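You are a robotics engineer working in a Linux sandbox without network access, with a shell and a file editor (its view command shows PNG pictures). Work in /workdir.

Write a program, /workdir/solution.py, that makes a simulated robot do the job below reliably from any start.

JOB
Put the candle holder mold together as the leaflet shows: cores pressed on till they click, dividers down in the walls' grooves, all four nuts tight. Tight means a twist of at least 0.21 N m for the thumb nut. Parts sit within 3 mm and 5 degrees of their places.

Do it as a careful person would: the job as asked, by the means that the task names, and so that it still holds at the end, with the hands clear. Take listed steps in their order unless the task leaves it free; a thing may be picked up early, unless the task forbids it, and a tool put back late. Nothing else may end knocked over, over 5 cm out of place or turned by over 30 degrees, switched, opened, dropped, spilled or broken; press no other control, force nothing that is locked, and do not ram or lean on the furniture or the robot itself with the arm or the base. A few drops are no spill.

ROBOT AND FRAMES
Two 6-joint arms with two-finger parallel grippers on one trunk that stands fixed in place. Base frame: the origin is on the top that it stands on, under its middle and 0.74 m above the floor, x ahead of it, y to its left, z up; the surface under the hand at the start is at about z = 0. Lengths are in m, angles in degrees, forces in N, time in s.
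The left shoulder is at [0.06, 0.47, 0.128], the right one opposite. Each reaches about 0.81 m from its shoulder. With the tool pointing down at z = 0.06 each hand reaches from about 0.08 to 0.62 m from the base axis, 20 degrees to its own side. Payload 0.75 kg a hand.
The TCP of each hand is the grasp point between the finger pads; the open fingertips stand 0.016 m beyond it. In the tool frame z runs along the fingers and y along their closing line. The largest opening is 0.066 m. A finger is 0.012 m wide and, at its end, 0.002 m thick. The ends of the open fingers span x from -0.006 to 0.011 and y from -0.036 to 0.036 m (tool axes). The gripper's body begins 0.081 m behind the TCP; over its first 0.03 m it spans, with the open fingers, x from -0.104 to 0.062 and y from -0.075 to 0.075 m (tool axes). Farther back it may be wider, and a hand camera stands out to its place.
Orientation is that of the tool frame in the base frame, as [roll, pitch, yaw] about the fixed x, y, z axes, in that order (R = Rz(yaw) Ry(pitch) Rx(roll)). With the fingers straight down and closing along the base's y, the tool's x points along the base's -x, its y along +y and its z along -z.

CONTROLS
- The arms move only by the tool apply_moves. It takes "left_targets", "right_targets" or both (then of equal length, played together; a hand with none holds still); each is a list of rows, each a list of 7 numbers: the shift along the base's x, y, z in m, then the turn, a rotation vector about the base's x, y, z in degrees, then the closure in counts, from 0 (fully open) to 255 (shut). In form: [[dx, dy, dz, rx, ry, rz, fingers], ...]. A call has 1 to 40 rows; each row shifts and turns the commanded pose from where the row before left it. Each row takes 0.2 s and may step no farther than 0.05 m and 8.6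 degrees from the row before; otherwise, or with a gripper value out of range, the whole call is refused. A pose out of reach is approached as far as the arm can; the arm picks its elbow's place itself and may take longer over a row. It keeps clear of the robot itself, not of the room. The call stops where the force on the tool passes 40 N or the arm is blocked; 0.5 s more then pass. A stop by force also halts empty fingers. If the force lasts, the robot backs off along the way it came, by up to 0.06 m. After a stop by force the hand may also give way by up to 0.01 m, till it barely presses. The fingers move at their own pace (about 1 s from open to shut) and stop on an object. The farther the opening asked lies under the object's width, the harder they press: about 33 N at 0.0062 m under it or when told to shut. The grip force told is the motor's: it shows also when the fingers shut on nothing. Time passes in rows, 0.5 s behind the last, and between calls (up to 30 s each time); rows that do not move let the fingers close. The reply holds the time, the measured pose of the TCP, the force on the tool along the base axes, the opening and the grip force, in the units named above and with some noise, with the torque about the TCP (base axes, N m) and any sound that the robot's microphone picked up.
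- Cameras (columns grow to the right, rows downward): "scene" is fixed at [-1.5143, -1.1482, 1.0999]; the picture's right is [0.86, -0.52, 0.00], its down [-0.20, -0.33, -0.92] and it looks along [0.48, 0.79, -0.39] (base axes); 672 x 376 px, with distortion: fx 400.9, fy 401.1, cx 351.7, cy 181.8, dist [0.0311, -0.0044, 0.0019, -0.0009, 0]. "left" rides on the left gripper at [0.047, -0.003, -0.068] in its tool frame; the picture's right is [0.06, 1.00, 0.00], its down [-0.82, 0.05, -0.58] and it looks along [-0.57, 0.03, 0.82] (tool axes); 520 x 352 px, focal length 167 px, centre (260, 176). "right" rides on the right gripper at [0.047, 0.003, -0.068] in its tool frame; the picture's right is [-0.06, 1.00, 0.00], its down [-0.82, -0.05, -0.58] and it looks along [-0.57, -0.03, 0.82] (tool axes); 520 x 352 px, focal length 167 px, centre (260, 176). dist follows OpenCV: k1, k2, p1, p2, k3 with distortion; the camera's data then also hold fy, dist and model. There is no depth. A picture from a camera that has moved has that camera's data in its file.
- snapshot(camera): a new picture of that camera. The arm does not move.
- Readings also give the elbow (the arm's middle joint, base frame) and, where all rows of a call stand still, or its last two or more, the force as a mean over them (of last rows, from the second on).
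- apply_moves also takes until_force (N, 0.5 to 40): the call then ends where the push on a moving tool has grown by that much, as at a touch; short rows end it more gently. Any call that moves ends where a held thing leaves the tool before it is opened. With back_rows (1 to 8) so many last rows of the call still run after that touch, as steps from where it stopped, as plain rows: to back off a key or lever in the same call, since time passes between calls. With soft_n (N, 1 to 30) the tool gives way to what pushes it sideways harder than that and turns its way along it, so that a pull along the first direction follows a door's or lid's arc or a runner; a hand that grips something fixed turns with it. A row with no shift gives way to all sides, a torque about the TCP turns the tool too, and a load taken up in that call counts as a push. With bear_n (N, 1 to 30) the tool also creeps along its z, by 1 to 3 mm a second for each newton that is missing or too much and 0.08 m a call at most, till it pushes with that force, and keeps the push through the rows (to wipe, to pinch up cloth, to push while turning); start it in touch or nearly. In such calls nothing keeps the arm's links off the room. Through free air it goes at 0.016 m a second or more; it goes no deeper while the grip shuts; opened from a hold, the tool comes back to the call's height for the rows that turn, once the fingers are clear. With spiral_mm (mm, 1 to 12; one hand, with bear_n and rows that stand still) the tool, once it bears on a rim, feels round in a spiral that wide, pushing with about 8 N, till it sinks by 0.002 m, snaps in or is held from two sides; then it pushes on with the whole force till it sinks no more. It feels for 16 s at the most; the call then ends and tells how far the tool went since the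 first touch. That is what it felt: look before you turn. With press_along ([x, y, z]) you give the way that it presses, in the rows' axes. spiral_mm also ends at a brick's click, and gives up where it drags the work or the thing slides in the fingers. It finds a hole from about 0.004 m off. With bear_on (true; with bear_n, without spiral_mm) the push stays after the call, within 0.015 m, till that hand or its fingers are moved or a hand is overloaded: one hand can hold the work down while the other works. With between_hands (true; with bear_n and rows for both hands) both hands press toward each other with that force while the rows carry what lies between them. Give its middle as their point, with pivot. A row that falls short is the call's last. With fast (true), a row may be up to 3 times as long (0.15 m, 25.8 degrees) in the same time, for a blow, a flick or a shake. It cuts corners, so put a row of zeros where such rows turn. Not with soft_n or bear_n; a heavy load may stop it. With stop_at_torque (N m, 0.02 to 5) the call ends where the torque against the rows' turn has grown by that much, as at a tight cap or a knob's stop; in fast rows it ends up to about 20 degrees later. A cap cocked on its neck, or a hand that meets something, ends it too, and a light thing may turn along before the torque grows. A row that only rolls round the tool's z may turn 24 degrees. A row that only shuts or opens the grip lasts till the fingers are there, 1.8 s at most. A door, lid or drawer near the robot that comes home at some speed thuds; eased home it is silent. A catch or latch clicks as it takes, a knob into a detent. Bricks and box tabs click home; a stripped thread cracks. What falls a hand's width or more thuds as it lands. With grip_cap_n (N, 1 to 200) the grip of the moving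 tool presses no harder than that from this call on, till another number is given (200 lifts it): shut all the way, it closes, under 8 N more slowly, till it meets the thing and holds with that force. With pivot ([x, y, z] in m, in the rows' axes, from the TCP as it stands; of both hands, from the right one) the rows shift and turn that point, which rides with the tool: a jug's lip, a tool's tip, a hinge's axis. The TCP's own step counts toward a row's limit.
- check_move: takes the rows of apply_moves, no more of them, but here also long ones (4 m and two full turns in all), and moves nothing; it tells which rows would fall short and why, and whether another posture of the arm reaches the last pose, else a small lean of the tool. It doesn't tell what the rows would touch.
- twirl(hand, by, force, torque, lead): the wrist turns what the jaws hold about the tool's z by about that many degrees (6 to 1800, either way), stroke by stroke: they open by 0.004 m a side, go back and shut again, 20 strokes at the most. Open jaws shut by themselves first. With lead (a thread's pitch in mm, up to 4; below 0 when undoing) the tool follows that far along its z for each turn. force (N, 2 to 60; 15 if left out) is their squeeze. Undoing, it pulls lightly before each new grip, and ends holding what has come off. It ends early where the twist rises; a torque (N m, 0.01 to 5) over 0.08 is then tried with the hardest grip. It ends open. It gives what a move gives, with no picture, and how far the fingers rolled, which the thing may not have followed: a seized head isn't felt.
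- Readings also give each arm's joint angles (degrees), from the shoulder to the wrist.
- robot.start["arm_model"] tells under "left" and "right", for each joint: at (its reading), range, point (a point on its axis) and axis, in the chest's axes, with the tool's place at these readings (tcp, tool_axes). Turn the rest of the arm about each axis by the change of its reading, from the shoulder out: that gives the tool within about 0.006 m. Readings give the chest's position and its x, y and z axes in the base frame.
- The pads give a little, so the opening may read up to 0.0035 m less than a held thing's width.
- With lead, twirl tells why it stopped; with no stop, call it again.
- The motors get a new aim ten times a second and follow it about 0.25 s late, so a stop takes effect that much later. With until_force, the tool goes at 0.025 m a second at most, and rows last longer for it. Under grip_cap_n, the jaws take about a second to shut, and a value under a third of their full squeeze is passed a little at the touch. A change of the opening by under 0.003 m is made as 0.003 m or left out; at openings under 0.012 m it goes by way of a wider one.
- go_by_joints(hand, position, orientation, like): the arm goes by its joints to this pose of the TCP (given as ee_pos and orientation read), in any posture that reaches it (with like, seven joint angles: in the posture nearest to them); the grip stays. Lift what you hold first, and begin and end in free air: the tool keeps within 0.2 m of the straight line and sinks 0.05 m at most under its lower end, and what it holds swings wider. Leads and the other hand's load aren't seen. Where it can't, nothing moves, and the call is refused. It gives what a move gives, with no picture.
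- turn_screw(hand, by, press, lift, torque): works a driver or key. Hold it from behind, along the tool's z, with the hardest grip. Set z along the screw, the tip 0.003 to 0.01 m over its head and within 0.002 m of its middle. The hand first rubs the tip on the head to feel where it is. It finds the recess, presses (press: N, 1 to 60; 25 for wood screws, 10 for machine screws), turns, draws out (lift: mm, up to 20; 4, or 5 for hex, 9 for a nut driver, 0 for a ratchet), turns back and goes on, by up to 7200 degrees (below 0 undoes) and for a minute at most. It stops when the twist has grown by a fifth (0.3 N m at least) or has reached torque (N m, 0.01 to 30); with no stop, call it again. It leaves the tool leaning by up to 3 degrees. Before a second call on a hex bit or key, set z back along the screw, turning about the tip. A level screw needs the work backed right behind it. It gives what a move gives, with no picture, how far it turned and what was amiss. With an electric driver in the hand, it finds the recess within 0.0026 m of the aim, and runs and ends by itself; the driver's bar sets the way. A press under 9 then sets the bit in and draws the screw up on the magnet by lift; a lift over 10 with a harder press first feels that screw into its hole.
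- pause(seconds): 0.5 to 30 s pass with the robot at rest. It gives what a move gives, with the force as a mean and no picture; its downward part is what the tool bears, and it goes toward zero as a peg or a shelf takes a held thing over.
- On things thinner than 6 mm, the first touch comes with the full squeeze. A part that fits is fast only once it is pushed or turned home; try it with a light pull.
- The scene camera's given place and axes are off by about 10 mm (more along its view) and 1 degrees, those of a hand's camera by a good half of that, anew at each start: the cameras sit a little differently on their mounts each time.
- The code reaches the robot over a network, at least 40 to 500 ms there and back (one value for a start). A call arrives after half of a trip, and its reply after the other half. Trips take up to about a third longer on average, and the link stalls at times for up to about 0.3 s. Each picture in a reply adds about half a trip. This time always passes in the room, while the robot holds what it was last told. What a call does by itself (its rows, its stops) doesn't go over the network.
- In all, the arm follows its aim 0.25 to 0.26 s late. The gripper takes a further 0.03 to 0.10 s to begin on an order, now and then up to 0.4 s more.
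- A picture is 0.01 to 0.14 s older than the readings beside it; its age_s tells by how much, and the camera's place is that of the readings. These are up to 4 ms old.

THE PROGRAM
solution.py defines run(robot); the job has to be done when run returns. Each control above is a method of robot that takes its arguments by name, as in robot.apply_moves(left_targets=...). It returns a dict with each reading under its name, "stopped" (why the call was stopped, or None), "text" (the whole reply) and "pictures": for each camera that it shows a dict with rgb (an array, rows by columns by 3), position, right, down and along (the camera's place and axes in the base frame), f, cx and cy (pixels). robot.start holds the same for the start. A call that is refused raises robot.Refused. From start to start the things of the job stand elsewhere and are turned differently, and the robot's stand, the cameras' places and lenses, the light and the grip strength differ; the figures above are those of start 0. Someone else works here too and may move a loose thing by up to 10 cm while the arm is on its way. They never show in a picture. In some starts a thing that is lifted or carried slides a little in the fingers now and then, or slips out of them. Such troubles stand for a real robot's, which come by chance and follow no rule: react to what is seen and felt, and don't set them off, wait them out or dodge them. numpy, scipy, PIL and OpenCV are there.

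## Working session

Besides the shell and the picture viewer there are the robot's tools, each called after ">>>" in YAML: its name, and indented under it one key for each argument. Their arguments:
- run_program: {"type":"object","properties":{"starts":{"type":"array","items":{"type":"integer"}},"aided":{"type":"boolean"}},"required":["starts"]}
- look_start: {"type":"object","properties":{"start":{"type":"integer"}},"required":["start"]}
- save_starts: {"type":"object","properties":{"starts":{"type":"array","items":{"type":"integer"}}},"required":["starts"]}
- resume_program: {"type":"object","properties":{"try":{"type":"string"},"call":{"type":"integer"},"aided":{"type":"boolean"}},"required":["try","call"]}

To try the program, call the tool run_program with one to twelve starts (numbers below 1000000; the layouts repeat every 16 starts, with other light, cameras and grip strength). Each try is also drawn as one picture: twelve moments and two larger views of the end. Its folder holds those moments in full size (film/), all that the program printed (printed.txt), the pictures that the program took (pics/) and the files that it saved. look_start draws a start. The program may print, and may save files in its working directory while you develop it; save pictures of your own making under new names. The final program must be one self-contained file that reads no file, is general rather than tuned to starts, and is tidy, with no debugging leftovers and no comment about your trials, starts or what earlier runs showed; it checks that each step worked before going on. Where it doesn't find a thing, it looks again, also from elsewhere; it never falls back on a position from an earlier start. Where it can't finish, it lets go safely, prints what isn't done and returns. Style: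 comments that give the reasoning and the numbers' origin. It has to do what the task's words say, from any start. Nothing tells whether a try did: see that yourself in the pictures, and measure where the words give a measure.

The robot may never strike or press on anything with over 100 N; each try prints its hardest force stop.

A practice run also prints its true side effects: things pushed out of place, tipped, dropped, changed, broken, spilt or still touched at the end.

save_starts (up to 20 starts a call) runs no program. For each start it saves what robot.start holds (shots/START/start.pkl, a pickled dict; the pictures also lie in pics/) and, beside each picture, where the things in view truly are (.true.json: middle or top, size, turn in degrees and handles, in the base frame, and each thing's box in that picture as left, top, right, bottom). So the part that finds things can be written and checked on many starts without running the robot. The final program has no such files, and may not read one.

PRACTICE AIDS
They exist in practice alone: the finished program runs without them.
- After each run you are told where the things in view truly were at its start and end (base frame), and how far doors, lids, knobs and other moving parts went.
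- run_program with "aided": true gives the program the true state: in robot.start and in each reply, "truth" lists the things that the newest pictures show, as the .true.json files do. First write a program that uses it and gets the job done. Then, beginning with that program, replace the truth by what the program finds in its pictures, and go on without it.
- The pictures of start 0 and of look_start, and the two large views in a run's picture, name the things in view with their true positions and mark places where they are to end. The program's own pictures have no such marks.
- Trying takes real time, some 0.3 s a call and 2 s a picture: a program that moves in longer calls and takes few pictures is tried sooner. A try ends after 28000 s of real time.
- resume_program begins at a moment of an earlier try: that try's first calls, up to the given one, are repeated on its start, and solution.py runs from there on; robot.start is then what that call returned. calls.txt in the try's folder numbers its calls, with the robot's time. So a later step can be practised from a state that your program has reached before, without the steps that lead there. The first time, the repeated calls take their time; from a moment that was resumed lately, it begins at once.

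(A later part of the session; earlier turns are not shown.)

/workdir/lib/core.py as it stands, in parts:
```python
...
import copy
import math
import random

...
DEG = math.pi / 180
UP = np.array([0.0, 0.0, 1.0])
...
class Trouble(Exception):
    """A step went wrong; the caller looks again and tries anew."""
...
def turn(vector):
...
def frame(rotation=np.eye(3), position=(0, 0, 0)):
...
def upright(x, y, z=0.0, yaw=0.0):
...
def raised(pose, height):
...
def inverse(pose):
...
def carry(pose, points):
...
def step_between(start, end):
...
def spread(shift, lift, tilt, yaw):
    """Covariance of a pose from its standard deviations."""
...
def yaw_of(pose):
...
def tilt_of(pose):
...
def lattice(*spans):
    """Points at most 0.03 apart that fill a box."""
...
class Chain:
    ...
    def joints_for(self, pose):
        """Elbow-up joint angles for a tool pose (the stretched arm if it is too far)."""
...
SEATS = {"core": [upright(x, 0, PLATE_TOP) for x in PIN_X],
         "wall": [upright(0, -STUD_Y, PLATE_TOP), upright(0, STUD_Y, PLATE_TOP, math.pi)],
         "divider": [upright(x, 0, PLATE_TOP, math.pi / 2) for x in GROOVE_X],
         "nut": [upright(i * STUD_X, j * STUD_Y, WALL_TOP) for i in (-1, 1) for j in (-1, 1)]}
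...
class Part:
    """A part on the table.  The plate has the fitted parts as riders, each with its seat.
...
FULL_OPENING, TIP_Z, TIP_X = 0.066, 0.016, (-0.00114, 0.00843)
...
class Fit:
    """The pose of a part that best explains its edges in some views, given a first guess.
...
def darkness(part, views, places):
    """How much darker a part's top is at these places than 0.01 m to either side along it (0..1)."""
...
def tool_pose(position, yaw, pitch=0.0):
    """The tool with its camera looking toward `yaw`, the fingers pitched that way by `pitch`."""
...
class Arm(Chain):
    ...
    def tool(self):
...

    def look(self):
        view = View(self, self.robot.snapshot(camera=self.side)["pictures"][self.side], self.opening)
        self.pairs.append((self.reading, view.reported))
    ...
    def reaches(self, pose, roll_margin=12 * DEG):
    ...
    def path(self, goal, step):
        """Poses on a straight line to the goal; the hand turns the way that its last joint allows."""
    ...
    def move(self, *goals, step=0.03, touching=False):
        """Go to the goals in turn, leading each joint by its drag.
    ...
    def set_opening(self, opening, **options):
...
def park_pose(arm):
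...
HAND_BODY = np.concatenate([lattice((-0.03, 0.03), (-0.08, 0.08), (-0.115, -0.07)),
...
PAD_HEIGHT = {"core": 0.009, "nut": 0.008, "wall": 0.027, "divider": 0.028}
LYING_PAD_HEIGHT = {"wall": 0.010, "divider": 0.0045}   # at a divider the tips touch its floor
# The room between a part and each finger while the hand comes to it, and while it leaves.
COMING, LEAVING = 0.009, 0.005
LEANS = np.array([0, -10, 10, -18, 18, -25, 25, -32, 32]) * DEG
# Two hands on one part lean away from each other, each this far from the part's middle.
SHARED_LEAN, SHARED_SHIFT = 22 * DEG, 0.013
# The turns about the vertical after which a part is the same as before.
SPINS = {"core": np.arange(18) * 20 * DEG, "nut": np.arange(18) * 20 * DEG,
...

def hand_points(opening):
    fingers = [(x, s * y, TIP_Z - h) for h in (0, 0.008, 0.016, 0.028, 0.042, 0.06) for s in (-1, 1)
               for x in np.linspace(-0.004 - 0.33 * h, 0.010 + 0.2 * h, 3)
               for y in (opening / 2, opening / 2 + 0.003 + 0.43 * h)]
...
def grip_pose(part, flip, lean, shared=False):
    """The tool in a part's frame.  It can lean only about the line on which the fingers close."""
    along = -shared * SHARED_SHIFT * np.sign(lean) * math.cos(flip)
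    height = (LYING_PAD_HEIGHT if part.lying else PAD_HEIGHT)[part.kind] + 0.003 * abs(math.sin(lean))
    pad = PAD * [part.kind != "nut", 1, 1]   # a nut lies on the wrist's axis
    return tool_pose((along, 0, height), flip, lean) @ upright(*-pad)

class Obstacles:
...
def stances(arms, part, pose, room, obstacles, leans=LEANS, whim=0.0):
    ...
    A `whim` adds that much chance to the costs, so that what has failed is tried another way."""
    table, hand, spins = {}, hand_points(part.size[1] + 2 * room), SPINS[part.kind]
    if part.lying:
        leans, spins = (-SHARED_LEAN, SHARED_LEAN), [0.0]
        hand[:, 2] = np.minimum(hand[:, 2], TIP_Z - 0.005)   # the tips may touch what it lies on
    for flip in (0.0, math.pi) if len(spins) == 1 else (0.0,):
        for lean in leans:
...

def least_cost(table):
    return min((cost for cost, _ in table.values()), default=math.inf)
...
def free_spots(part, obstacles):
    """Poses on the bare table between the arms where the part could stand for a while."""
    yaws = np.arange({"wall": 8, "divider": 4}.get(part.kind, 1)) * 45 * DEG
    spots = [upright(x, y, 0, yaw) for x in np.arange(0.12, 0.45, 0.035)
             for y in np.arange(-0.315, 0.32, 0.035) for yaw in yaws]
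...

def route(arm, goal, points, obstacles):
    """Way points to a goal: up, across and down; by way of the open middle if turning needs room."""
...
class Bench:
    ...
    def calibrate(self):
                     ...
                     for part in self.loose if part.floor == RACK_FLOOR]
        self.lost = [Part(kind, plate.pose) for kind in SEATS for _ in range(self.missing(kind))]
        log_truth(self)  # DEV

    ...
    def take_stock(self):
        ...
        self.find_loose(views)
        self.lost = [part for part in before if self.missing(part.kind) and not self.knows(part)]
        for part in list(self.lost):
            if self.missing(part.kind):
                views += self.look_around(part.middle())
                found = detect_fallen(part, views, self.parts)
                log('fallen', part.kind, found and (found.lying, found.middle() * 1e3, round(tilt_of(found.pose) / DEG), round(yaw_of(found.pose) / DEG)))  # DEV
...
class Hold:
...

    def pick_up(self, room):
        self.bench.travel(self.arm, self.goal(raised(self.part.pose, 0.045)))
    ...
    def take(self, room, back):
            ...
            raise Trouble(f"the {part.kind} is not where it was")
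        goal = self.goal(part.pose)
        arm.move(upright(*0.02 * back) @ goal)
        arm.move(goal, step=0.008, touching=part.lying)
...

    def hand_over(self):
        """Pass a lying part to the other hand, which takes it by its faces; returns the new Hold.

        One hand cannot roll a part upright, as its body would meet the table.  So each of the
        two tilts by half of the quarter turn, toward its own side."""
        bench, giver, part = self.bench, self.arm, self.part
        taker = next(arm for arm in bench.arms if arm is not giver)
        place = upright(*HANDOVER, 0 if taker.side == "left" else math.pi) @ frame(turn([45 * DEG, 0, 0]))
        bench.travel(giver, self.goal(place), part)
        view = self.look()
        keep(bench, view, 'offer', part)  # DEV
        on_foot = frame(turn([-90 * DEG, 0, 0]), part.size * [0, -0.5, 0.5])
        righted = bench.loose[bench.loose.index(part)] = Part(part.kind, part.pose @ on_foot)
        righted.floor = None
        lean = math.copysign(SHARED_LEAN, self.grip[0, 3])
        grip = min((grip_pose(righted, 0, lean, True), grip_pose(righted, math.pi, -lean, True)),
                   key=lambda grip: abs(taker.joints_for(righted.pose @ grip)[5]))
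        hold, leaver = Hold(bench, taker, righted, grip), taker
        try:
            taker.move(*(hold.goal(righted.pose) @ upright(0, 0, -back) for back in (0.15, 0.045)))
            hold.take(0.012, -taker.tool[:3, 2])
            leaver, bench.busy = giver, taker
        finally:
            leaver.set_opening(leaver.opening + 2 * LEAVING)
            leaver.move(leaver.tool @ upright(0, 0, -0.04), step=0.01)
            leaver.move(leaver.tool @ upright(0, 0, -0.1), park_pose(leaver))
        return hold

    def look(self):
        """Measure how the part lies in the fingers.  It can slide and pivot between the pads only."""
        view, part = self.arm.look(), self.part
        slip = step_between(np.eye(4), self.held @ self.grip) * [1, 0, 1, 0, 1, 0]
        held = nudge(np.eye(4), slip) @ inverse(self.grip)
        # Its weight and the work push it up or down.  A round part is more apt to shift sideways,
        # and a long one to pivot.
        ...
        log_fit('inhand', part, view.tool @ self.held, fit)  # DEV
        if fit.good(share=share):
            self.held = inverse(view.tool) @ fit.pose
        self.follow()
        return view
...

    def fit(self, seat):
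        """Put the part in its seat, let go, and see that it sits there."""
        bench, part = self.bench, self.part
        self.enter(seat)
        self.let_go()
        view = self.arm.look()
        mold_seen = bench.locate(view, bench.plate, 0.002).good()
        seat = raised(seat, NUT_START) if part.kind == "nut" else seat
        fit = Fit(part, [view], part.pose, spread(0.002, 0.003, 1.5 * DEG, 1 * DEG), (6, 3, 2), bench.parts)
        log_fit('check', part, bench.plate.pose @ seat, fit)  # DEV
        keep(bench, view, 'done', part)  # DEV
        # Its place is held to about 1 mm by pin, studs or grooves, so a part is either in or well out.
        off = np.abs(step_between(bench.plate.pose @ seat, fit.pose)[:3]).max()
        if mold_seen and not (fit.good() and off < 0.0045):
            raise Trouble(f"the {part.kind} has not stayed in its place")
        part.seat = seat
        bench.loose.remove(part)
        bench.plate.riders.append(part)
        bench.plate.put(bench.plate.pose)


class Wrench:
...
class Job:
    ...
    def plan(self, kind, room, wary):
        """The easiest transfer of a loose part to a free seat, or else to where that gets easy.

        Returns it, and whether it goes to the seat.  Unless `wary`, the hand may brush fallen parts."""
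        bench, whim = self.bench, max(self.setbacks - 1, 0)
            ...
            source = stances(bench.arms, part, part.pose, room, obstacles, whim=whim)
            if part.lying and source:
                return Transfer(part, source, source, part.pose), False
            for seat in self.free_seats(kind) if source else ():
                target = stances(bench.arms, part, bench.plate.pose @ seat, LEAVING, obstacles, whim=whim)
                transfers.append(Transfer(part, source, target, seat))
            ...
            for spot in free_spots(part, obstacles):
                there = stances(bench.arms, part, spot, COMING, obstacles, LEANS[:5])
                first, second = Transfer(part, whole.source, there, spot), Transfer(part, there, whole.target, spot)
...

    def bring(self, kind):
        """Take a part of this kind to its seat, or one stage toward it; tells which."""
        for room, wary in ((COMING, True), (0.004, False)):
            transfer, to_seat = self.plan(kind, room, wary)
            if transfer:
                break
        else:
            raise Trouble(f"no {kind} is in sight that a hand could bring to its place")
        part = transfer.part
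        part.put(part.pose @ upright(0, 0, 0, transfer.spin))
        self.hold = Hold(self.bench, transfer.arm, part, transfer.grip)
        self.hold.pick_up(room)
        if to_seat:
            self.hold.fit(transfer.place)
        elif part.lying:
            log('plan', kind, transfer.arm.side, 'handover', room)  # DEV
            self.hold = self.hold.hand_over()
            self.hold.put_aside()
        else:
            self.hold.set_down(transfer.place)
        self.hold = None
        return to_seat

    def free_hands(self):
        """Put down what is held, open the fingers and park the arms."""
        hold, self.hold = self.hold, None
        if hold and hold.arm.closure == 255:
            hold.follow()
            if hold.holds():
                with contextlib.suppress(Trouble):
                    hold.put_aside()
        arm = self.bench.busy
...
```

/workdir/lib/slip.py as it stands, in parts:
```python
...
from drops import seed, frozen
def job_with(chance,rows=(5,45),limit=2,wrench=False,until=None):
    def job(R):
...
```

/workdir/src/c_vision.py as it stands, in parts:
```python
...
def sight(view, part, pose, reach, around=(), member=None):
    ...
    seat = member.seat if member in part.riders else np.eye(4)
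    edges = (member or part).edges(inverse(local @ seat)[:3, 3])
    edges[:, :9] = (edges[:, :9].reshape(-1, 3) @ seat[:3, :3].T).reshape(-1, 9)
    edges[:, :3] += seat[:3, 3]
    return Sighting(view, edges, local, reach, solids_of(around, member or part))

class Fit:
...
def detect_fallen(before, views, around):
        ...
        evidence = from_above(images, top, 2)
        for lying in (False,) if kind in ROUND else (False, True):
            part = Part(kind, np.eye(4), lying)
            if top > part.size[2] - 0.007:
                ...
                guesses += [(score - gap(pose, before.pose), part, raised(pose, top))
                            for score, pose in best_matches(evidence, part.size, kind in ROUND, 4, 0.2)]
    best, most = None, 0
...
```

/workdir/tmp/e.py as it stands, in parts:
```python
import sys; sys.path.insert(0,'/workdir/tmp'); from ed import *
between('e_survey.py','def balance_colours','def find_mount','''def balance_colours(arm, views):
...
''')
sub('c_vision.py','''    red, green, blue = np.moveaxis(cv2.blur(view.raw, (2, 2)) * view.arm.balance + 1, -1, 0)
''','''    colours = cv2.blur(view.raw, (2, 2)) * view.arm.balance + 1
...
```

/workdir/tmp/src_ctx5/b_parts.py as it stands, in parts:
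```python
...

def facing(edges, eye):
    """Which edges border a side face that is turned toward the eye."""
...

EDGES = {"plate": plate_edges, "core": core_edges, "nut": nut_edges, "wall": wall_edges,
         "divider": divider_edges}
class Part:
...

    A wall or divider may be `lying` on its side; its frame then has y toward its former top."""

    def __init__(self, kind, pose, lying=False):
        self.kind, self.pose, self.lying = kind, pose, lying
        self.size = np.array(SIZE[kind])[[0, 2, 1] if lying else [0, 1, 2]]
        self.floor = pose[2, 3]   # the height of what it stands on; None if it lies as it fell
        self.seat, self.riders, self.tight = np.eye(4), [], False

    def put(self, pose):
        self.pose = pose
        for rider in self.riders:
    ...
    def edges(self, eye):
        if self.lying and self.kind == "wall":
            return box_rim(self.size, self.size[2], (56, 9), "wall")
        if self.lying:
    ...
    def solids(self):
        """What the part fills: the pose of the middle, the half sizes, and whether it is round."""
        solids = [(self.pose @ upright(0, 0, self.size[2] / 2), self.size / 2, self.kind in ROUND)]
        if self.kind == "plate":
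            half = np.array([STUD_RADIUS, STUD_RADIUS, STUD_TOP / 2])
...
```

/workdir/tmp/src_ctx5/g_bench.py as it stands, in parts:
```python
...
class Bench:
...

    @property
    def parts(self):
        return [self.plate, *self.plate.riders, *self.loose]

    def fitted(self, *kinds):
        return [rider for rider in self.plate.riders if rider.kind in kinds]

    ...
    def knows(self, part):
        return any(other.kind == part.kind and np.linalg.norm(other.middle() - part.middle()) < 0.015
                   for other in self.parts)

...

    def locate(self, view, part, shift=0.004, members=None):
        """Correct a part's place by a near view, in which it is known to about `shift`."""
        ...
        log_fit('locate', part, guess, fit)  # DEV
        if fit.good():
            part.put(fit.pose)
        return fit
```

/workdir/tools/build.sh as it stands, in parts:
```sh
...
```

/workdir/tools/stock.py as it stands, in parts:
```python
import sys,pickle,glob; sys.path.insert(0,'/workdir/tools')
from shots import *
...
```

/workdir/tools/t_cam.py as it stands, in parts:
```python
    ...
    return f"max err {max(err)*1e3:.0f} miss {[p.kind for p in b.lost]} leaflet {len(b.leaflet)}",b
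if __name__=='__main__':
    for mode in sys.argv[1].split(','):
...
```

```bash
cd /workdir && rm -rf tmp/src_ctx6 && cp -r src tmp/src_ctx6 && cat > tmp/e1.py <<'E'
import sys; sys.path.insert(0,'/workdir/tmp'); from ed import *
sub('b_parts.py','''EDGES = {"plate": plate_edges''','''def wheel_edges(kind, eye):
    """The outline of a round part on its side: arcs of both rims, and the tangents between them."""
    radius, half = SIZE[kind][0] / 2, np.array([0, SIZE[kind][2] / 2, 0])
    toward = math.atan2(eye[2] - radius, eye[0])
    aside = math.acos(radius / max(math.hypot(eye[2] - radius, eye[0]), radius))
    edges = []
    for s in (-1, 1):
        rim = ring((0, 0, 0), radius, 32, kind)
        rim = moved(frame(turn([90 * DEG, 0, 0]), radius * UP + s * half), rim)
        rim = rim[facing(rim, eye) != (s * eye[1] > half[1])]
        rim[:, 7] = s
        outward = np.array([math.cos(toward + s * aside), 0, math.sin(toward + s * aside)])
        point = radius * (UP + outward)
        edges += [rim, line(point - half, point + half, outward, 6, kind)]
    return np.concatenate(edges)


EDGES = {"plate": plate_edges''')
sub('b_parts.py','''def facing(edges, eye):''','''def moved(pose, edges):
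    ways = [edges[:, i:i + 3] @ pose[:3, :3].T for i in (3, 6)]
    return np.column_stack([carry(pose, edges[:, :3]), *ways, edges[:, 9:]])


def facing(edges, eye):''')
sub('c_vision.py','''    edges = (member or part).edges(inverse(local @ seat)[:3, 3])
    edges[:, :9] = (edges[:, :9].reshape(-1, 3) @ seat[:3, :3].T).reshape(-1, 9)
    edges[:, :3] += seat[:3, 3]
''','''    edges = moved(seat, (member or part).edges(inverse(local @ seat)[:3, 3]))
''')
sub('b_parts.py','''    A wall or divider may be `lying` on its side; its frame then has y toward its former top."""
''','''    After a fall it may be `lying` on its side; its frame then has y toward its former top.
    A round one may also be `flipped`, that is upside down."""
''')
sub('b_parts.py','''        self.kind, self.pose, self.lying = kind, pose, lying
''','''        self.kind, self.pose, self.lying, self.flipped = kind, pose, lying, False
''')
sub('b_parts.py','''    def put(self, pose):
''','''    @property
    def upturned(self):
        return self.lying or self.flipped

    def put(self, pose):
''')
sub('b_parts.py','''        if self.lying and self.kind == "wall":
''','''        if self.lying and self.kind in ROUND:
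            return wheel_edges(self.kind, eye)
        if self.lying and self.kind == "wall":
''')
sub('b_parts.py','''        solids = [(self.pose @ upright(0, 0, self.size[2] / 2), self.size / 2, self.kind in ROUND)]
''','''        solids = [(self.pose @ upright(0, 0, self.size[2] / 2), self.size / 2, self.round)]
''')
sub('b_parts.py','''        self.floor = pose[2, 3] ''','''        self.round = kind in ROUND and not lying   # as seen from above
        self.floor = pose[2, 3] ''')
sub('c_vision.py','''        for lying in (False,) if kind in ROUND else (False, True):
''','''        for lying in (False, True):
''')
sub('c_vision.py','''best_matches(evidence, part.size, kind in ROUND, 4, 0.2)''','''best_matches(evidence, part.size, part.round, 4, 0.2)''')
sub('g_bench.py','''part.middle()) < 0.015
''','''part.middle()) < 0.02
''')
sub('g_bench.py','''    def locate(self, view, part, shift=0.004, members=None):''','''    def locate(self, view, part, shift=0.004, members=None, share=0.6):''')
sub('g_bench.py','''        if fit.good():
            part.put(fit.pose)
        return fit''','''        if fit.good(share=share):
            part.put(fit.pose)
        return fit''')
E
python3 tmp/e1.py && sh tools/build.sh && cat > tools/t_stock.py <<'E'
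"""offline take_stock on saved stock pickles: t_stock.py RUN[:N]..."""
import sys,time; sys.path.insert(0,'/workdir/tools')
from stock import *
c.log=lambda *a:None; c.log_truth=lambda b:None
def mend(b):
    for p in b.parts+b.lost:
        p.__dict__.setdefault('flipped',False); p.__dict__.setdefault('round',p.kind in c.ROUND and not p.lying)
def redo(b,V):
    mend(b); arms={v.arm.side:v.arm for v in V}; b.arms=list(arms.values()); b.busy=None
    extra=[V[10:]]
    b.survey=lambda:list(V[:10]); b.park=lambda:None; b.look_around=lambda p:extra.pop() if extra else []
    b.take_stock(); return b
def report(b,T):
    out=[]; seen={}
    for t in T:
        k=dev.KIND.get(t['name'])
        if k and k!='plate': seen[k,tuple(np.round(np.array(t['centre'])*100))]=t
    for (k,_),t in seen.items():
        P=[p for p in b.parts if p.kind==k]; d=min([np.linalg.norm(p.middle()-t['centre']) for p in P]+[9])
        if d>.013: out.append(f"UNSEEN {k} {t['centre']} tilt {t['tilt']}")
    for p in b.loose:
        TT=[t for (k,_),t in seen.items() if k==p.kind]; t=min(TT,key=lambda t:np.linalg.norm(p.middle()-t['centre'])) if TT else None
        if t and (p.floor is None or 15<t['tilt']<165): out.append(f"{p.kind} lying {p.lying} floor {p.floor} tilt {c.tilt_of(p.pose)/c.DEG:.0f}/{t['tilt']} err {((p.middle()-t['centre'])*1e3).round()}")
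    return out
if __name__=='__main__':
    for a in sys.argv[1:]:
        run,_,only=a.partition(':')
        for n,b,V,T in stocks(run):
            if only and str(n) not in only.split(','): continue
            t=time.time()
            try: s=report(redo(b,V),T)
            except c.Trouble as e: s=str(e)
            print(run,n,len(V),s,f'{time.time()-t:.0f}s',flush=True)
E
python3 tools/t_stock.py 021_start60:148,185,211 021_start63:105,131,183 021_start64:127 021_start65:412,548,671 2>&1 | cut -c1-220 | head -20
```

```text
021_start60 148 15 ['core lying True floor None tilt 0/90 err [-2.  1. -0.]'] 18s
021_start60 185 10 ['core lying True floor None tilt 7/90 err [-2.  1.  1.]'] 15s
021_start60 211 15 ['UNSEEN core [0.256, 0.082, 0.037] tilt 90'] 9s
021_start63 105 10 ['core lying True floor None tilt 5/90 err [-3.  1.  0.]'] 15s
021_start63 131 10 ['UNSEEN core [0.272, -0.14, 0.02] tilt 90'] 11s
021_start63 183 15 ['UNSEEN core [0.272, -0.14, 0.02] tilt 90'] 10s
021_start64 127 15 ['core lying False floor None tilt 0/0 err [-0. -2.  1.]'] 19s
021_start65 412 10 ['divider lying True floor None tilt 3/90 err [-3.  2. -0.]'] 20s
021_start65 548 10 ['divider lying True floor None tilt 3/90 err [-3.  2.  0.]'] 25s
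021_start65 671 10 ['divider lying True floor None tilt 2/90 err [-3.  2.  0.]'] 27s
```

```bash
cd /workdir && cat > tmp/v4.py <<'E'
import sys; sys.path.insert(0,'/workdir/tools')
from t_stock import *
c.log=lambda *a:print(*a) if 'fallen' in a[0] else None; c.VERBOSE=True
for run,n in (('021_start60',211),('021_start63',131)):
    b,V,T=stock(run,n); print('before',[(p.kind,p.middle()*1e3) for p in b.loose+b.lost if p.kind=='core'],len(b.fitted('core')))
    redo(b,V); print('after',[(p.kind,p.middle()*1e3,p.floor) for p in b.loose if p.kind=='core'])
    print('true',{tuple(t['centre']) for t in T if 'core' in t['name']})
    for p in b.loose:
        if p.kind=='core':
            f=c.Fit(p,V[:10],p.pose,c.spread(0.01, 0.002, 0.2 * c.DEG, 3 * c.DEG),(5,3,2),b.parts); print(f.matched,f.expected,f.pose[:3,3]*1e3)
E
python3 tmp/v4.py 2>&1 | cut -c1-200 | head -40
```

```text
before [('core', array([278.76, -41.94,   9.  ]))] 2
after []
true {(0.256, 0.082, 0.037), (0.281, -0.043, 0.026), (0.28, 0.026, 0.026)}
before [('core', array([336.98,  31.03,   9.  ]))] 2
after []
true {(0.272, -0.14, 0.02), (0.339, 0.031, 0.026), (0.34, 0.1, 0.026)}
```

```bash
cd /workdir && cat > tmp/e2.py <<'E'
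import sys; sys.path.insert(0,'/workdir/tmp'); from ed import *
sub('g_bench.py','''        self.lost = [Part(kind, plate.pose) for kind in SEATS for _ in range(self.missing(kind))]
''','')
sub('g_bench.py','''        self.lost = [part for part in before if self.missing(part.kind) and not self.knows(part)]
''','''        self.lost = [part for part in before if self.missing(part.kind) and not self.knows(part)]
        for kind in SEATS:   # a part that has never been seen is sought from the mold outward
            if self.missing(kind) > sum(part.kind == kind for part in self.lost):
                self.lost.append(Part(kind, self.plate.pose))
''')
# planning
sub('f_plan.py','''LYING_PAD_HEIGHT = {"wall": 0.010, "divider": 0.0045}   # at a divider the tips touch its floor
''','''# At a lying divider the tips touch its floor.
LYING_PAD_HEIGHT = {"core": 0.025, "nut": 0.017, "wall": 0.010, "divider": 0.0045}
''')
sub('f_plan.py','''# Two hands on one part lean away from each other, each this far from the part's middle.
SHARED_LEAN, SHARED_SHIFT = 22 * DEG, 0.013
''','''# Two hands on one wall or divider lean away from each other, each this far from its middle.
SHARED_LEANS, SHARED_SHIFT = LEANS[5:7], 0.013
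''')
sub('f_plan.py','''    along = -shared * SHARED_SHIFT * np.sign(lean) * math.cos(flip)
''','''    along = -(shared and part.kind not in ROUND) * SHARED_SHIFT * np.sign(lean) * math.cos(flip)
''')
sub('f_plan.py','''    pad = PAD * [part.kind != "nut", 1, 1]   # a nut lies on the wrist's axis
''','''    pad = PAD * [part.kind != "nut" or shared, 1, 1]   # a nut lies on the wrist's axis
''')
sub('f_plan.py','''        leans, spins = (-SHARED_LEAN, SHARED_LEAN), [0.0]
''','''        spins = [0.0]
''')
sub('f_plan.py','''def least_cost(table):''','''def handover_stances(arms, part):
    """The grips from which the other hand can take a part over."""
    leans = LEANS[:1] if part.kind in ROUND else SHARED_LEANS
    return {(arm, flip, lean): (0.0, 0.0) for arm in arms for flip in (0.0, math.pi) for lean in leans}


def least_cost(table):''')
sub('f_plan.py','''    yaws = np.arange({"wall": 8, "divider": 4}.get(part.kind, 1)) * 45 * DEG
''','''    yaws = np.arange(8 if part.lying else {"wall": 8, "divider": 4}.get(part.kind, 1)) * 45 * DEG
''')
E
python3 tmp/e2.py && sh tools/build.sh && python3 tools/t_stock.py 021_start60:211,248,285 021_start63:131,157,183 2>&1 | cut -c1-220 | head -20
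cat > tmp/v5.py <<'E'
# reach and clearance of all handovers
import sys; sys.path.insert(0,'/workdir/tools')
from t_stock import *
from core import *
b,V,T=stock('021_start60',148); arms={v.arm.side:v.arm for v in V}
def dense(op):
    F=[(x,s*y,TIP_Z-h) for h in np.arange(0,.061,.002) for s in (-1,1) for x in np.linspace(-0.003-.33*h,.009+.2*h,7) for y in np.linspace(op/2,op/2+.0025+.43*h,3)]
    return np.array(F)
def gapof(A,B): 
    from scipy.spatial import cKDTree; return cKDTree(A).query(B)[0].min()*1e3
for kind,state in (('core','flipped'),('nut','flipped'),('core','lying'),('nut','lying'),('divider','lying'),('wall','lying')):
  for gs,ts in (('right','left'),):
    G,K=arms[gs],arms[ts]; part=Part(kind,np.eye(4),state=='lying')
    place=upright(*HANDOVER,0 if ts=='left' else math.pi)@frame(turn([45*DEG,0,0]))
    rolled=Part(kind,place@frame(turn([-90*DEG,0,0]),part.size*[0,-.5,.5]),state=='flipped')
    for gf in ((np.pi/2,-np.pi/2) if state=='flipped' else (0,np.pi)):
      for gl in ((0,) if kind in ROUND else SHARED_LEANS):
        g=grip_pose(part,gf,gl,part.lying); gt=place@g; lean=math.copysign(SHARED_LEANS[1],g[0,3])*(kind not in ROUND)
        for tf in ((np.pi/2,-np.pi/2) if rolled.round else (0,np.pi)):
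            t=rolled.pose@grip_pose(rolled,tf,lean*math.cos(tf),True)
            A=[carry(gt,dense(part.size[1])),carry(gt,HAND_BODY)]; B=[carry(t,dense(rolled.size[1]+e)) for e in (0,.024)]+[carry(t,HAND_BODY)]
            print(kind,state,'g',round(gf/DEG),round(gl/DEG),int(G.reaches(gt)),(G.joints_for(gt)[3:]/DEG).round(),'t',round(tf/DEG),int(K.reaches(t)),int(K.reaches(t@upright(0,0,-.15))),(K.joints_for(t)[3:]/DEG).round(),'gaps ff %.0f %.0f bb %.0f fb %.0f'%(gapof(A[0],B[0]),gapof(A[0],B[1]),gapof(A[1],B[2]),min(gapof(A[0],B[2]),gapof(A[1],B[1]))))
E
python3 tmp/v5.py | head -40
```

```text
021_start60 211 15 ['core lying True floor None tilt 1/90 err [-2.  1.  1.]'] 19s
021_start60 248 15 ['core lying True floor None tilt 2/90 err [-2.  1.  0.]'] 21s
021_start60 285 15 ['core lying True floor None tilt 1/90 err [-2.  1.  0.]'] 20s
021_start63 131 10 ['core lying True floor None tilt 6/90 err [-3.  0. -0.]'] 18s
021_start63 157 10 ['core lying True floor None tilt 4/90 err [-2.  1. -0.]'] 18s
021_start63 183 15 ['core lying True floor None tilt 5/90 err [-3.  1.  1.]'] 20s
core flipped g 90 0 1 [ 36.  45. -54.] t 0 1 1 [35. 46. 37.] gaps ff 10 9 bb 28 fb 40
core flipped g 90 0 1 [ 36.  45. -54.] t 180 1 1 [  35.   45. -143.] gaps ff 10 9 bb 28 fb 40
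core flipped g -90 0 1 [ 36.  45. 125.] t 0 1 1 [35. 46. 37.] gaps ff 11 10 bb 27 fb 27
core flipped g -90 0 1 [ 36.  45. 125.] t 180 1 1 [  35.   45. -143.] gaps ff 11 10 bb 27 fb 27
nut flipped g 90 0 1 [ 36.  45. -55.] t 0 1 1 [35. 45. 37.] gaps ff 5 4 bb 28 fb 43
nut flipped g 90 0 1 [ 36.  45. -55.] t 180 1 1 [  35.   45. -143.] gaps ff 5 4 bb 28 fb 43
nut flipped g -90 0 1 [ 36.  45. 125.] t 0 1 1 [35. 45. 37.] gaps ff 4 3 bb 23 fb 31
nut flipped g -90 0 1 [ 36.  45. 125.] t 180 1 1 [  35.   45. -143.] gaps ff 4 3 bb 23 fb 31
core lying g 0 0 1 [36. 47. 35.] t 90 1 1 [ 34.  46. 129.] gaps ff 11 22 bb 27 fb 39
core lying g 0 0 1 [36. 47. 35.] t -90 1 1 [ 33.  46. -50.] gaps ff 10 21 bb 28 fb 51
core lying g 180 0 1 [  36.   47. -144.] t 90 1 1 [ 34.  46. 129.] gaps ff 11 22 bb 27 fb 39
core lying g 180 0 1 [  36.   47. -144.] t -90 1 1 [ 33.  46. -50.] gaps ff 10 21 bb 28 fb 51
nut lying g 0 0 1 [36. 46. 35.] t 90 1 1 [ 35.  45. 128.] gaps ff 4 16 bb 25 fb 42
nut lying g 0 0 1 [36. 46. 35.] t -90 1 1 [ 34.  46. -51.] gaps ff 4 15 bb 28 fb 53
nut lying g 180 0 1 [  36.   46. -144.] t 90 1 1 [ 35.  45. 128.] gaps ff 4 16 bb 25 fb 42
nut lying g 180 0 1 [  36.   46. -144.] t -90 1 1 [ 34.  46. -51.] gaps ff 4 15 bb 28 fb 53
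divider lying g 0 -25 1 [51. 76. 24.] t 0 1 1 [-21.  26.  94.] gaps ff 13 15 bb 44 fb 58
divider lying g 0 -25 1 [51. 76. 24.] t 180 1 1 [-22.  26. -85.] gaps ff 12 15 bb 47 fb 62
divider lying g 0 25 1 [-22.  25.  95.] t 0 1 1 [51. 77. 25.] gaps ff 14 15 bb 44 fb 59
divider lying g 0 25 1 [-22.  25.  95.] t 180 1 1 [  51.   76. -155.] gaps ff 14 16 bb 41 fb 57
divider lying g 180 -25 1 [-23.  25. -84.] t 0 1 1 [51. 77. 25.] gaps ff 12 15 bb 47 fb 62
divider lying g 180 -25 1 [-23.  25. -84.] t 180 1 1 [  51.   76. -155.] gaps ff 13 15 bb 44 fb 58
divider lying g 180 25 1 [  51.   76. -156.] t 0 1 1 [-21.  26.  94.] gaps ff 14 16 bb 41 fb 57
divider lying g 180 25 1 [  51.   76. -156.] t 180 1 1 [-22.  26. -85.] gaps ff 14 15 bb 44 fb 59
wall lying g 0 -25 1 [51. 77. 24.] t 0 1 1 [-21.  27.  94.] gaps ff 15 18 bb 43 fb 51
wall lying g 0 -25 1 [51. 77. 24.] t 180 1 1 [-22.  27. -85.] gaps ff 15 17 bb 46 fb 54
wall lying g 0 25 1 [-21.  26.  94.] t 0 1 1 [50. 77. 26.] gaps ff 15 17 bb 43 fb 53
wall lying g 0 25 1 [-21.  26.  94.] t 180 1 1 [  50.   77. -154.] gaps ff 16 17 bb 40 fb 49
wall lying g 180 -25 1 [-22.  26. -85.] t 0 1 1 [50. 77. 26.] gaps ff 15 17 bb 46 fb 54
wall lying g 180 -25 1 [-22.  26. -85.] t 180 1 1 [  50.   77. -154.] gaps ff 15 18 bb 43 fb 51
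wall lying g 180 25 1 [  51.   76. -156.] t 0 1 1 [-21.  27.  94.] gaps ff 16 17 bb 40 fb 49
wall lying g 180 25 1 [  51.   76. -156.] t 180 1 1 [-22.  27. -85.] gaps ff 15 17 bb 43 fb 53
```

```bash
cd /workdir && cat > tmp/e3.py <<'E'
import sys; sys.path.insert(0,'/workdir/tmp'); from ed import *
between('h_job.py','    def pick_up(self, room):','        goal = self.goal(part.pose)\n','''    def inspect(self, room):
        """Open the fingers for the part, and look at it from close by."""
        self.arm.set_opening(self.part.size[1] + 2 * room)
        view = self.arm.look()
        # Half of the edges will do, as something of its own colour may lie behind it.
        found = self.bench.locate(view, self.part, share=0.45).good(share=0.45)
        keep(self.bench, view, 'above')  # DEV
        if not found:
            raise Trouble(f"the {self.part.kind} is not where it was")
        return view

    def pick_up(self, room):
        """Take the part from above.  Tells False if it turns out to lie the other way up."""
        part = self.part
        self.bench.travel(self.arm, self.goal(raised(part.pose, 0.045)))
        view = self.inspect(room)
        # A core's socket is at least 0.6 darker than its face; shadows are under 0.1.
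        if part.kind == "core" and part.round and part.flipped != (darkness(part, [view], [(0, 0)]) > 0.35):
            part.flipped = not part.flipped
            log('FLIPPED core', part.flipped)  # DEV
            return False
        self.take(UP)
        return True

    def take(self, back):
        """Come to the part from the side `back`, and shut."""
        arm, part = self.arm, self.part
''')
between('h_job.py','    def hand_over(self):','    def look(self):\n        """Measure how','''    def hand_over(self):
        """Pass the part to the other hand, a quarter turn nearer to upright; returns the new Hold.

        One hand cannot roll a part that far, as its body would meet the table.  So each of the
        two tilts by half of the quarter turn, toward its own side."""
        bench, giver, part = self.bench, self.arm, self.part
        taker = next(arm for arm in bench.arms if arm is not giver)
        place = upright(*HANDOVER, 0 if taker.side == "left" else math.pi) @ frame(turn([45 * DEG, 0, 0]))
        # On a round part the two hands' fingers cross: one pair has the faces, the other the rim.
        cross = upright(0, 0, 0, 90 * DEG * part.round)
        bench.travel(giver, self.goal(place @ cross), part)
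        view = self.look()
        keep(bench, view, 'offer', part)  # DEV
        on_side = frame(turn([-90 * DEG, 0, 0]), part.size * [0, -0.5, 0.5])
        rolled = Part(part.kind, part.pose @ inverse(cross) @ on_side, lying=part.flipped)
        rolled.floor = None
        lean = math.copysign(SHARED_LEANS[0], self.grip[0, 3]) * (part.kind not in ROUND)
        grip = min((grip_pose(rolled, flip + 90 * DEG * rolled.round, lean * math.cos(flip), True)
                    for flip in (0, math.pi)), key=lambda grip: abs(taker.joints_for(rolled.pose @ grip)[5]))
        hold, leaver, index = Hold(bench, taker, rolled, grip), taker, bench.loose.index(part)
        try:
            bench.loose[index] = rolled
            taker.move(*(hold.goal(rolled.pose) @ upright(0, 0, -back) for back in (0.15, 0.045)))
            hold.inspect(0.012)
            hold.take(-taker.tool[:3, 2])
            leaver, bench.busy = giver, taker
        finally:
            bench.loose[index] = rolled if leaver is giver else part
            leaver.set_opening(leaver.opening + 2 * LEAVING)
            leaver.move(leaver.tool @ upright(0, 0, -0.04), step=0.01)
            leaver.move(leaver.tool @ upright(0, 0, -0.1), park_pose(leaver))
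        return hold

''')
between('h_job.py','    def fit(self, seat):','        log_fit(\'check\'','''    def fit(self, seat):
        """Put the part in its seat, let go, and see that it sits there; tells whether it does."""
        bench, part = self.bench, self.part
        self.enter(seat)
        self.let_go()
        view = self.arm.look()
        mold_seen = bench.locate(view, bench.plate, 0.002).good()

        def fit_from(guess):
            return Fit(part, [view], guess, spread(0.002, 0.003, 1.5 * DEG, 1 * DEG), (6, 3, 2), bench.parts)
        if part.kind == "nut":
            # Upside down it looks the same, but finds no thread and slides down to the wall.
            fit = fit_from(bench.plate.pose @ seat)
            if fit.good() and step_between(bench.plate.pose @ seat, fit.pose)[2] < NUT_START / 3:
                part.pose, part.floor, part.flipped = fit.pose, None, True
                log('FLIPPED nut')  # DEV
                return False
            seat = raised(seat, NUT_START)
        fit = fit_from(part.pose)
''')
sub('h_job.py','''        bench.plate.riders.append(part)
        bench.plate.put(bench.plate.pose)
''','''        bench.plate.riders.append(part)
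        bench.plate.put(bench.plate.pose)
        return True
''')
sub('h_job.py','''            if part.lying and source:
                return Transfer(part, source, source, part.pose), False
            for seat in self.free_seats(kind) if source else ():
''','''            if source and part.upturned:
                transfers.append(Transfer(part, source, handover_stances(bench.arms, part), part.pose))
                continue
            for seat in self.free_seats(kind) if source else ():
''')
sub('h_job.py','''        """The easiest transfer of a loose part to a free seat, or else to where that gets easy.

        Returns it, and whether it goes to the seat.  Unless `wary`, the hand may brush fallen parts."""''',
'''        """The easiest transfer of a loose part to a free seat or, if upturned, to the other hand;
        or else to a spot from where that gets easy.

        Returns it, and whether it is the direct one.  Unless `wary`, the hand may brush fallen parts."""''')
sub('h_job.py','''obstacles, LEANS[:5])''','''obstacles, LEANS[:7 if part.lying else 5])''')
between('h_job.py','    def bring(self, kind):','    def free_hands(self):','''    def bring(self, kind):
        """Take a part of this kind to its seat, or one stage toward it; tells which."""
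        bench = self.bench
        for room, wary in ((COMING, True), (0.004, False)):
            transfer, direct = self.plan(kind, room, wary)
            if transfer:
                break
            # Where the fingers have no room, or have failed with little, the part needs more.
            if (not wary or self.setbacks > 2) and any(
                    bench.shove(part) for part in bench.loose if part.kind == kind):
                bench.take_stock()
                return False
        else:
            raise Trouble(f"no {kind} is in sight that a hand could bring to its place")
        part, seated = transfer.part, False
        part.put(part.pose @ upright(0, 0, 0, transfer.spin))
        self.hold = Hold(bench, transfer.arm, part, transfer.grip)
        if self.hold.pick_up(room):
            if not direct:
                self.hold.set_down(transfer.place)
            elif part.upturned:
                while self.hold.part.upturned:
                    log('plan', kind, self.hold.arm.side, 'handover', room)  # DEV
                    self.hold = self.hold.hand_over()
                self.hold.put_aside()
            else:
                seated = self.hold.fit(transfer.place)
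        self.hold = None
        return seated

''')
sub('f_plan.py','''def route(arm, goal, points, obstacles):''','''def plan_shove(arms, part, obstacles):
    """The best straight push that takes a part out into the open: the arm, and its first and last pose."""
    middle, hand, pushes = part.middle(), hand_points(SHOVE_OPENING, touching=True), []
    points = carry(part.pose, part.points())
    inside = carry(part.pose @ upright(0, 0, part.size[2] / 2), lattice(*np.outer(part.size / 2 - 0.003, [-1, 1])))
    for angle in np.arange(12) * 30 * DEG:
        way = turn((yaw_of(part.pose) + angle) * UP)[0] * [1, -1, 0]
        tips = middle + way * (np.min((points - middle) @ way) - SHOVE_RUN)
        tips[2] = points[:, 2].min() + TIP_Z + 0.001
        for arm, flip in itertools.product(arms, (0, math.pi)):
            start = tool_pose(tips, yaw_of(part.pose) + angle + flip)
            # A push square to one of its sides keeps a part from turning away.
            strain = stance_cost(arm, start, hand, hand, obstacles) + 2 * abs(math.sin(2 * angle))
            for length in np.arange(0.015, 0.19, 0.015):
                end = upright(*way * (length + SHOVE_RUN - TIP_X[1])) @ start
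                if (stance_cost(arm, end, hand, hand, obstacles) + strain == math.inf
                        or obstacles.gaps(inside + way * length).min() == 0):
                    break
                crowding = obstacles.crowding(points + way * length, 0.03) - obstacles.crowding(points, 0.03)
                if crowding < -0.2:
                    pushes.append((strain + 10 * (crowding + length), arm, start, end))
    return min(pushes, key=lambda push: push[0])[1:] if pushes else None


def route(arm, goal, points, obstacles):''')
sub('f_plan.py','''def hand_points(opening):
    fingers = [(x, s * y, TIP_Z - h) for h in (0, 0.008, 0.016, 0.028, 0.042, 0.06) for s in (-1, 1)
''','''def hand_points(opening, touching=False):
    """Points all over the hand; without the last 5 mm of the fingers if those may be `touching`."""
    heights = (0.005 * touching, 0.008, 0.016, 0.028, 0.042, 0.06)
    fingers = [(x, s * y, TIP_Z - h) for h in heights for s in (-1, 1)
''')
sub('f_plan.py','''    table, hand, spins = {}, hand_points(part.size[1] + 2 * room), SPINS[part.kind]
    if part.lying:
        spins = [0.0]
        hand[:, 2] = np.minimum(hand[:, 2], TIP_Z - 0.005)   # the tips may touch what it lies on
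''','''    table, hand = {}, hand_points(part.size[1] + 2 * room, touching=part.lying)
    spins = [0.0] if part.lying else SPINS[part.kind]
''')
sub('f_plan.py','''# The turns about the vertical''','''# A part is shoved with two fingertips this far apart, which come down this far behind it.
SHOVE_OPENING, SHOVE_RUN = 0.014, 0.02
# The turns about the vertical''')
sub('g_bench.py','''    def locate(self, view''','''    def shove(self, part):
        """Push a part that lies hemmed in out into the open; tells whether there was a way."""
        push = plan_shove(self.arms, part, self.obstacles(part, clutter=True))
        log('plan shove', part.kind, push and (push[0].side, push[1][:3, 3] * 1e3, push[2][:3, 3] * 1e3))  # DEV
        if push:
            arm, start, end = push
            self.travel(arm, raised(start, 0.045))
            arm.set_opening(SHOVE_OPENING)
            arm.move(start, step=0.006, touching=True)
            state(arm, 'behind', start)  # DEV
            arm.move(end, step=0.005, touching=True)
            state(arm, 'shoved', end)  # DEV
            keep(self, arm.look(), 'shoved')  # DEV
            part.put(upright(*end[:3, 3] - start[:3, 3]) @ part.pose)
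        return push is not None

    def locate(self, view''')
sub('a_geometry.py','import math\n','import itertools\nimport math\n')
E
python3 tmp/e3.py && sh tools/build.sh && cat > tmp/v6.py <<'E'
import sys; sys.path.insert(0,'/workdir/tools')
from t_stock import *
from core import *
for run,n in (('021_start65',671),('021_start67',None),('021_start60',148),('021_start63',105)):
    b,V,T=stock(run,n) if n else list(stocks(run))[-1][1:]
    redo(b,V); print(run,report(b,T))
    c.log=lambda *a:print('  ',*a)
    J=Job.__new__(Job); J.bench=b; J.setbacks=0
    p=[p for p in b.loose if p.floor is None][0]
    for room,wary in ((COMING,True),(.004,False)):
        t=time.time(); tr,d=J.plan(p.kind,room,wary); print('  ',room,tr and tr.cost,d,round(time.time()-t,1))
    t=time.time(); s=plan_shove(b.arms,p,b.obstacles(p,clutter=True)); print('   shove',p.middle()*1e3,s and (s[0].side,s[1][:3,3]*1e3,s[2][:3,3]*1e3),round(time.time()-t,1))
    c.log=lambda *a:None
E
python3 tmp/v6.py 2>&1 | cut -c1-200 | head -40
```

```text
021_start65 ['divider lying True floor None tilt 2/90 err [-3.  2.  0.]']
   0.009 None False 0.0
   0.004 None False 0.0
   shove [ 284.11 -247.29    3.32] ('right', array([ 229.04, -240.28,   16.51]), array([ 255.4 , -243.64,   16.51])) 0.0
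021_start67 ['divider lying True floor None tilt 34/57 err [ 4.  1. -0.]']
   0.009 None False 0.0
   0.004 None False 0.0
   shove [ 270.75 -208.47   12.54] None 0.0
021_start60 ['core lying True floor None tilt 0/90 err [-2.  1. -0.]']
   plan core left direct 0.0 from [253.72  82.83] to [253.72  82.83] lean 0
   0.009 2.9334614364992e-05 True 0.0
   plan core left direct 0.0 from [253.72  82.83] to [253.72  82.83] lean 0
   0.004 2.9334614364992e-05 True 0.0
   shove [253.63  82.76  36.59] ('left', array([279.24,  96.59,  33.52]), array([123.89,  12.68,  33.52])) 0.1
021_start63 ['core lying True floor None tilt 5/90 err [-3.  1.  0.]']
   plan core right relay 7.0 from [ 271.21 -139.34] to [ 260. -280.] lean 10
   0.009 3.9631065806472665 False 9.0
   plan core right direct 2.0 from [ 271.21 -139.34] to [ 271.21 -139.34] lean 0
   0.004 2.0298587301365947 True 0.0
   shove [ 269.47 -138.96   20.46] None 0.0
```

```bash
cd /workdir && cat > tmp/e4.py <<'E'
import sys; sys.path.insert(0,'/workdir/tmp'); from ed import *
between('f_plan.py','def plan_shove(','def route(','''def plan_shove(arms, part, obstacles):
    """The best straight push that takes a part out into the open: the arm, and its first and last pose."""
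    hand, points = hand_points(SHOVE_OPENING, touching=True), carry(part.pose, part.points())
    middle, now, pushes = part.middle(), obstacles.crowding(points, 0.03), []
    inside = middle + 0.7 * (points - middle)   # what its rim merely grazes will guide it
    for angle, arm, flip in itertools.product(np.arange(0, 360, 5) * DEG, arms, (0, math.pi)):
        heading = yaw_of(part.pose) + angle
        way = np.array([math.cos(heading), math.sin(heading), 0])
        tips = middle + way * (np.min((points - middle) @ way) - SHOVE_RUN)
        tips[2] = points[:, 2].min() + TIP_Z + 0.001
        start = tool_pose(tips, heading + flip)
        # A push square to one of its sides keeps a part from turning away.
        strain = stance_cost(arm, start, hand, hand, obstacles) + 2 * abs(math.sin(2 * angle))
        for length in np.arange(0.015, 0.19, 0.015):
            end = upright(*way * (length + SHOVE_RUN - TIP_X[1])) @ start
            if (strain + stance_cost(arm, end, hand, hand, obstacles) == math.inf
                    or obstacles.gaps(inside + way * length).min() == 0):
                break
            crowding = obstacles.crowding(points + way * length, 0.03)
            if crowding < now - 0.2:
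                pushes.append((strain + 10 * (crowding + length), arm, start, end))
    return min(pushes, key=lambda push: push[0])[1:] if pushes else None


''')
E
python3 tmp/e4.py && sh tools/build.sh && cat > tmp/v7.py <<'E'
import sys; sys.path.insert(0,'/workdir/tools')
from t_stock import *
from core import *
import os
for run,n in (('021_start65',671),('021_start67',None)):
    f=f'tmp/b_{run}.pkl'
    if not os.path.exists(f):
        b,V,T=stock(run,n) if n else list(stocks(run))[-1][1:]
        redo(b,V); del b.survey,b.park,b.look_around; pickle.dump((b,V),open(f,'wb'))
    b,V=pickle.load(open(f,'rb'))
    p=[p for p in b.loose if p.floor is None][0]; O=b.obstacles(p,clutter=True)
    t=time.time(); s=plan_shove(b.arms,p,O); print('shove',p.middle()*1e3,s and (s[0].side,s[1][:3,3]*1e3,s[2][:3,3]*1e3),round(time.time()-t,1))
    print('plate',b.plate.pose[:2,3]*1e3,yaw_of(b.plate.pose)/DEG,'rack',[(r[0][:2,3]*1e3).round() for r in b.rack])
    if run.endswith('67'): dev.grid([crop(v,p.middle(),130,110,2) for v in near(V,p.middle(),4)],4)
E
python3 tmp/v7.py 2>&1 | cut -c1-220 | head
```

```text
shove [ 284.11 -247.29    3.32] ('right', array([ 342.5 , -244.49,   16.51]), array([ 181.11, -252.23,   16.51])) 0.2
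plate [282.55 -67.11] 93.22585203222894 rack [array([ 326., -302.]), array([ 290., -303.]), array([ 218., -303.]), array([ 254., -303.])]
shove [ 270.75 -208.47   12.54] None 0.1
plate [259.42 -44.22] 99.63915628172055 rack [array([ 347., -253.]), array([ 383., -253.]), array([ 311., -253.]), array([ 275., -253.])]
```

View /workdir/tmp/a.png

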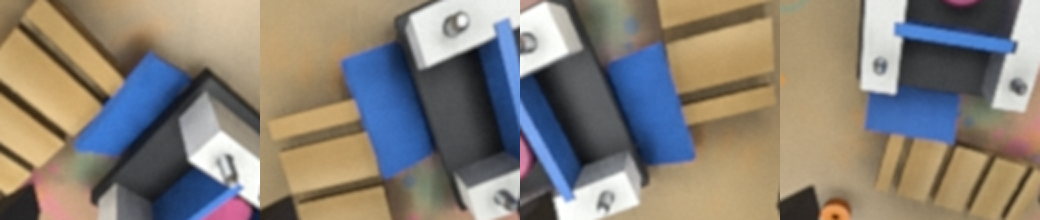

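```bash
cd /workdir && cat > tmp/e5.py <<'E'
import sys; sys.path.insert(0,'/workdir/tmp'); from ed import *
between('f_plan.py','def plan_shove(','def route(','''def plan_shove(arms, part, obstacles):
    """The best straight push that takes a part out into the open: the arm, and its first and last pose."""
    hand, points = hand_points(SHOVE_OPENING), carry(part.pose, part.points())
    middle, now, pushes = part.middle(), obstacles.crowding(points, 0.03), []
    inside = middle + 0.7 * (points - middle)   # what its rim merely grazes will guide it
    for angle, aside, flip, lean, arm in itertools.product(
            np.arange(0, 360, 5) * DEG, (0, -0.3, 0.3), np.arange(4) * 90 * DEG, (0, -18 * DEG, 18 * DEG), arms):
        heading = yaw_of(part.pose) + angle
        way = np.array([math.cos(heading), math.sin(heading), 0])
        tips = carry(part.pose, part.size * [0, aside, 0.5]) - 0.0015 * UP
        tips += way * (np.min((points - tips) @ way) - SHOVE_RUN)
        start = tool_pose(tips, heading + flip, lean) @ upright(0, 0, -TIP_Z)
        # With both tips square to the middle of one of its sides, a part does not turn away.
        strain = (stance_cost(arm, start, hand, hand, obstacles)
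                  + 2 * abs(math.sin(2 * angle)) + abs(math.sin(flip)) + 3 * abs(aside) + abs(lean))
        for length in np.arange(0.015, 0.19, 0.015):
            end = upright(*way * (length + SHOVE_RUN - TIP_X[1])) @ start
            if (strain == math.inf or obstacles.gaps(inside + way * length).min() == 0
                    or stance_cost(arm, end, hand, hand, obstacles) == math.inf):
                break
            crowding = obstacles.crowding(points + way * length, 0.03)
            if crowding < now - 0.2:
                pushes.append((strain + 10 * (crowding + length), arm, start, end))
    return min(pushes, key=lambda push: push[0])[1:] if pushes else None


''')
E
python3 tmp/e5.py && sh tools/build.sh && sed -i 's/s\[2\]\[:3,3\]\*1e3)/s[2][:3,3]*1e3,s[1][:3,1:3].T)/' tmp/v7.py && python3 tmp/v7.py 2>&1 | cut -c1-220 | head
```

```text
shove [ 284.11 -247.29    3.32] ('right', array([ 227.03, -245.05,   17.82]), array([ 373.49, -250.81,   17.82]), array([[-1.  ,  0.04,  0.  ],
       [ 0.  ,  0.  , -1.  ]])) 2.2
plate [282.55 -67.11] 93.22585203222894 rack [array([ 326., -302.]), array([ 290., -303.]), array([ 218., -303.]), array([ 254., -303.])]
shove [ 270.75 -208.47   12.54] ('right', array([ 325.85, -201.03,   27.04]), array([ 195.46, -218.63,   27.04]), array([[ 0.99,  0.13,  0.  ],
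       [ 0.  ,  0.  , -1.  ]])) 1.9
plate [259.42 -44.22] 99.63915628172055 rack [array([ 347., -253.]), array([ 383., -253.]), array([ 311., -253.]), array([ 275., -253.])]
```

```bash
cd /workdir && sed -i 's/+ abs(math.sin(flip)) + 3/+ 2 * abs(math.sin(flip)) + 3/' src/f_plan.py && sh tools/build.sh && grep -n "def seed" -A4 lib/drops.py | head -12; cat >> lib/slip.py <<'E'

def flips(R):
    """turn a core and a nut upside down, and lay one of each on its side, for the program to find"""
    def spoil(J,kind,turns):
        b=J.bench; parts=[p for p in b.loose if p.kind==kind]; best=None
        for p in parts:
            p.flipped=True; src=stances(b.arms,p,p.pose,COMING,b.obstacles(p,clutter=True)); p.flipped=False
            t=Transfer(p,src,handover_stances(b.arms,p),p.pose)
            if best is None or t.cost<best.cost: best=t
        if best.cost==math.inf: return
        p=best.part; p.put(p.pose@upright(0,0,0,best.spin)); h=J.hold=Hold(b,best.arm,p,best.grip)
        if not h.pick_up(COMING): return
        p.flipped=True
        for _ in range(turns): h=J.hold=h.hand_over()
        h.put_aside(); log('SLIP',kind,'turned',turns,(h.part.pose[:3,3]*1e3).round()); J.hold=None
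        raise Trouble('slipped')
    todo={'core':[1,2],'nut':[1,2]}; bring=Job.bring
    def spoiled(J,kind):
        if todo.get(kind) and len(J.free_seats(kind))<=len(todo[kind]): return spoil(J,kind,todo[kind].pop())
        return bring(J,kind)
    Job.bring=spoiled
    job_with({},skip=('divider',))(R)
E
python3 - <<'E'
import re
s=open('/workdir/lib/slip.py').read()
s=s.replace("wrench=False,until=None):","wrench=False,until=None,skip=()):").replace("        J.run()\n","        if skip: J.to_do=lambda:[k for k in SEATS if k not in skip and J.free_seats(k)]\n        J.run()\n")
open('/workdir/lib/slip.py','w').write(s)
E
cat > solution.py <<'E'
import sys, os; sys.path.insert(0,'/workdir/lib')
import core, slip, drops
def job(R):
    R.say(os.getcwd())
    if drops.seed(R).random()<.5: slip.flips(R)
    else: slip.job_with(dict(divider=.9),rows=(5,22),limit=3,skip=('core','nut'))(R)
def run(robot): core.dev_run(robot,job)
E
```

```text
4:def seed(R): return np.random.default_rng(int(abs(R.start['right_ee_pos'][0])*1e4+abs(R.start['right_ee_pos'][1])*1e6+R.start['pictures']['left']['rgb'].sum()))
5-def grab(J,kind):
6-    t=J.plan(kind,COMING,True)[0]; t.part.put(t.part.pose@upright(0,0,0,t.spin)); h=Hold(J.bench,t.arm,t.part,t.grip); h.pick_up(COMING); return h
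7-def release(h):
8-    b,a=h.bench,h.arm
```

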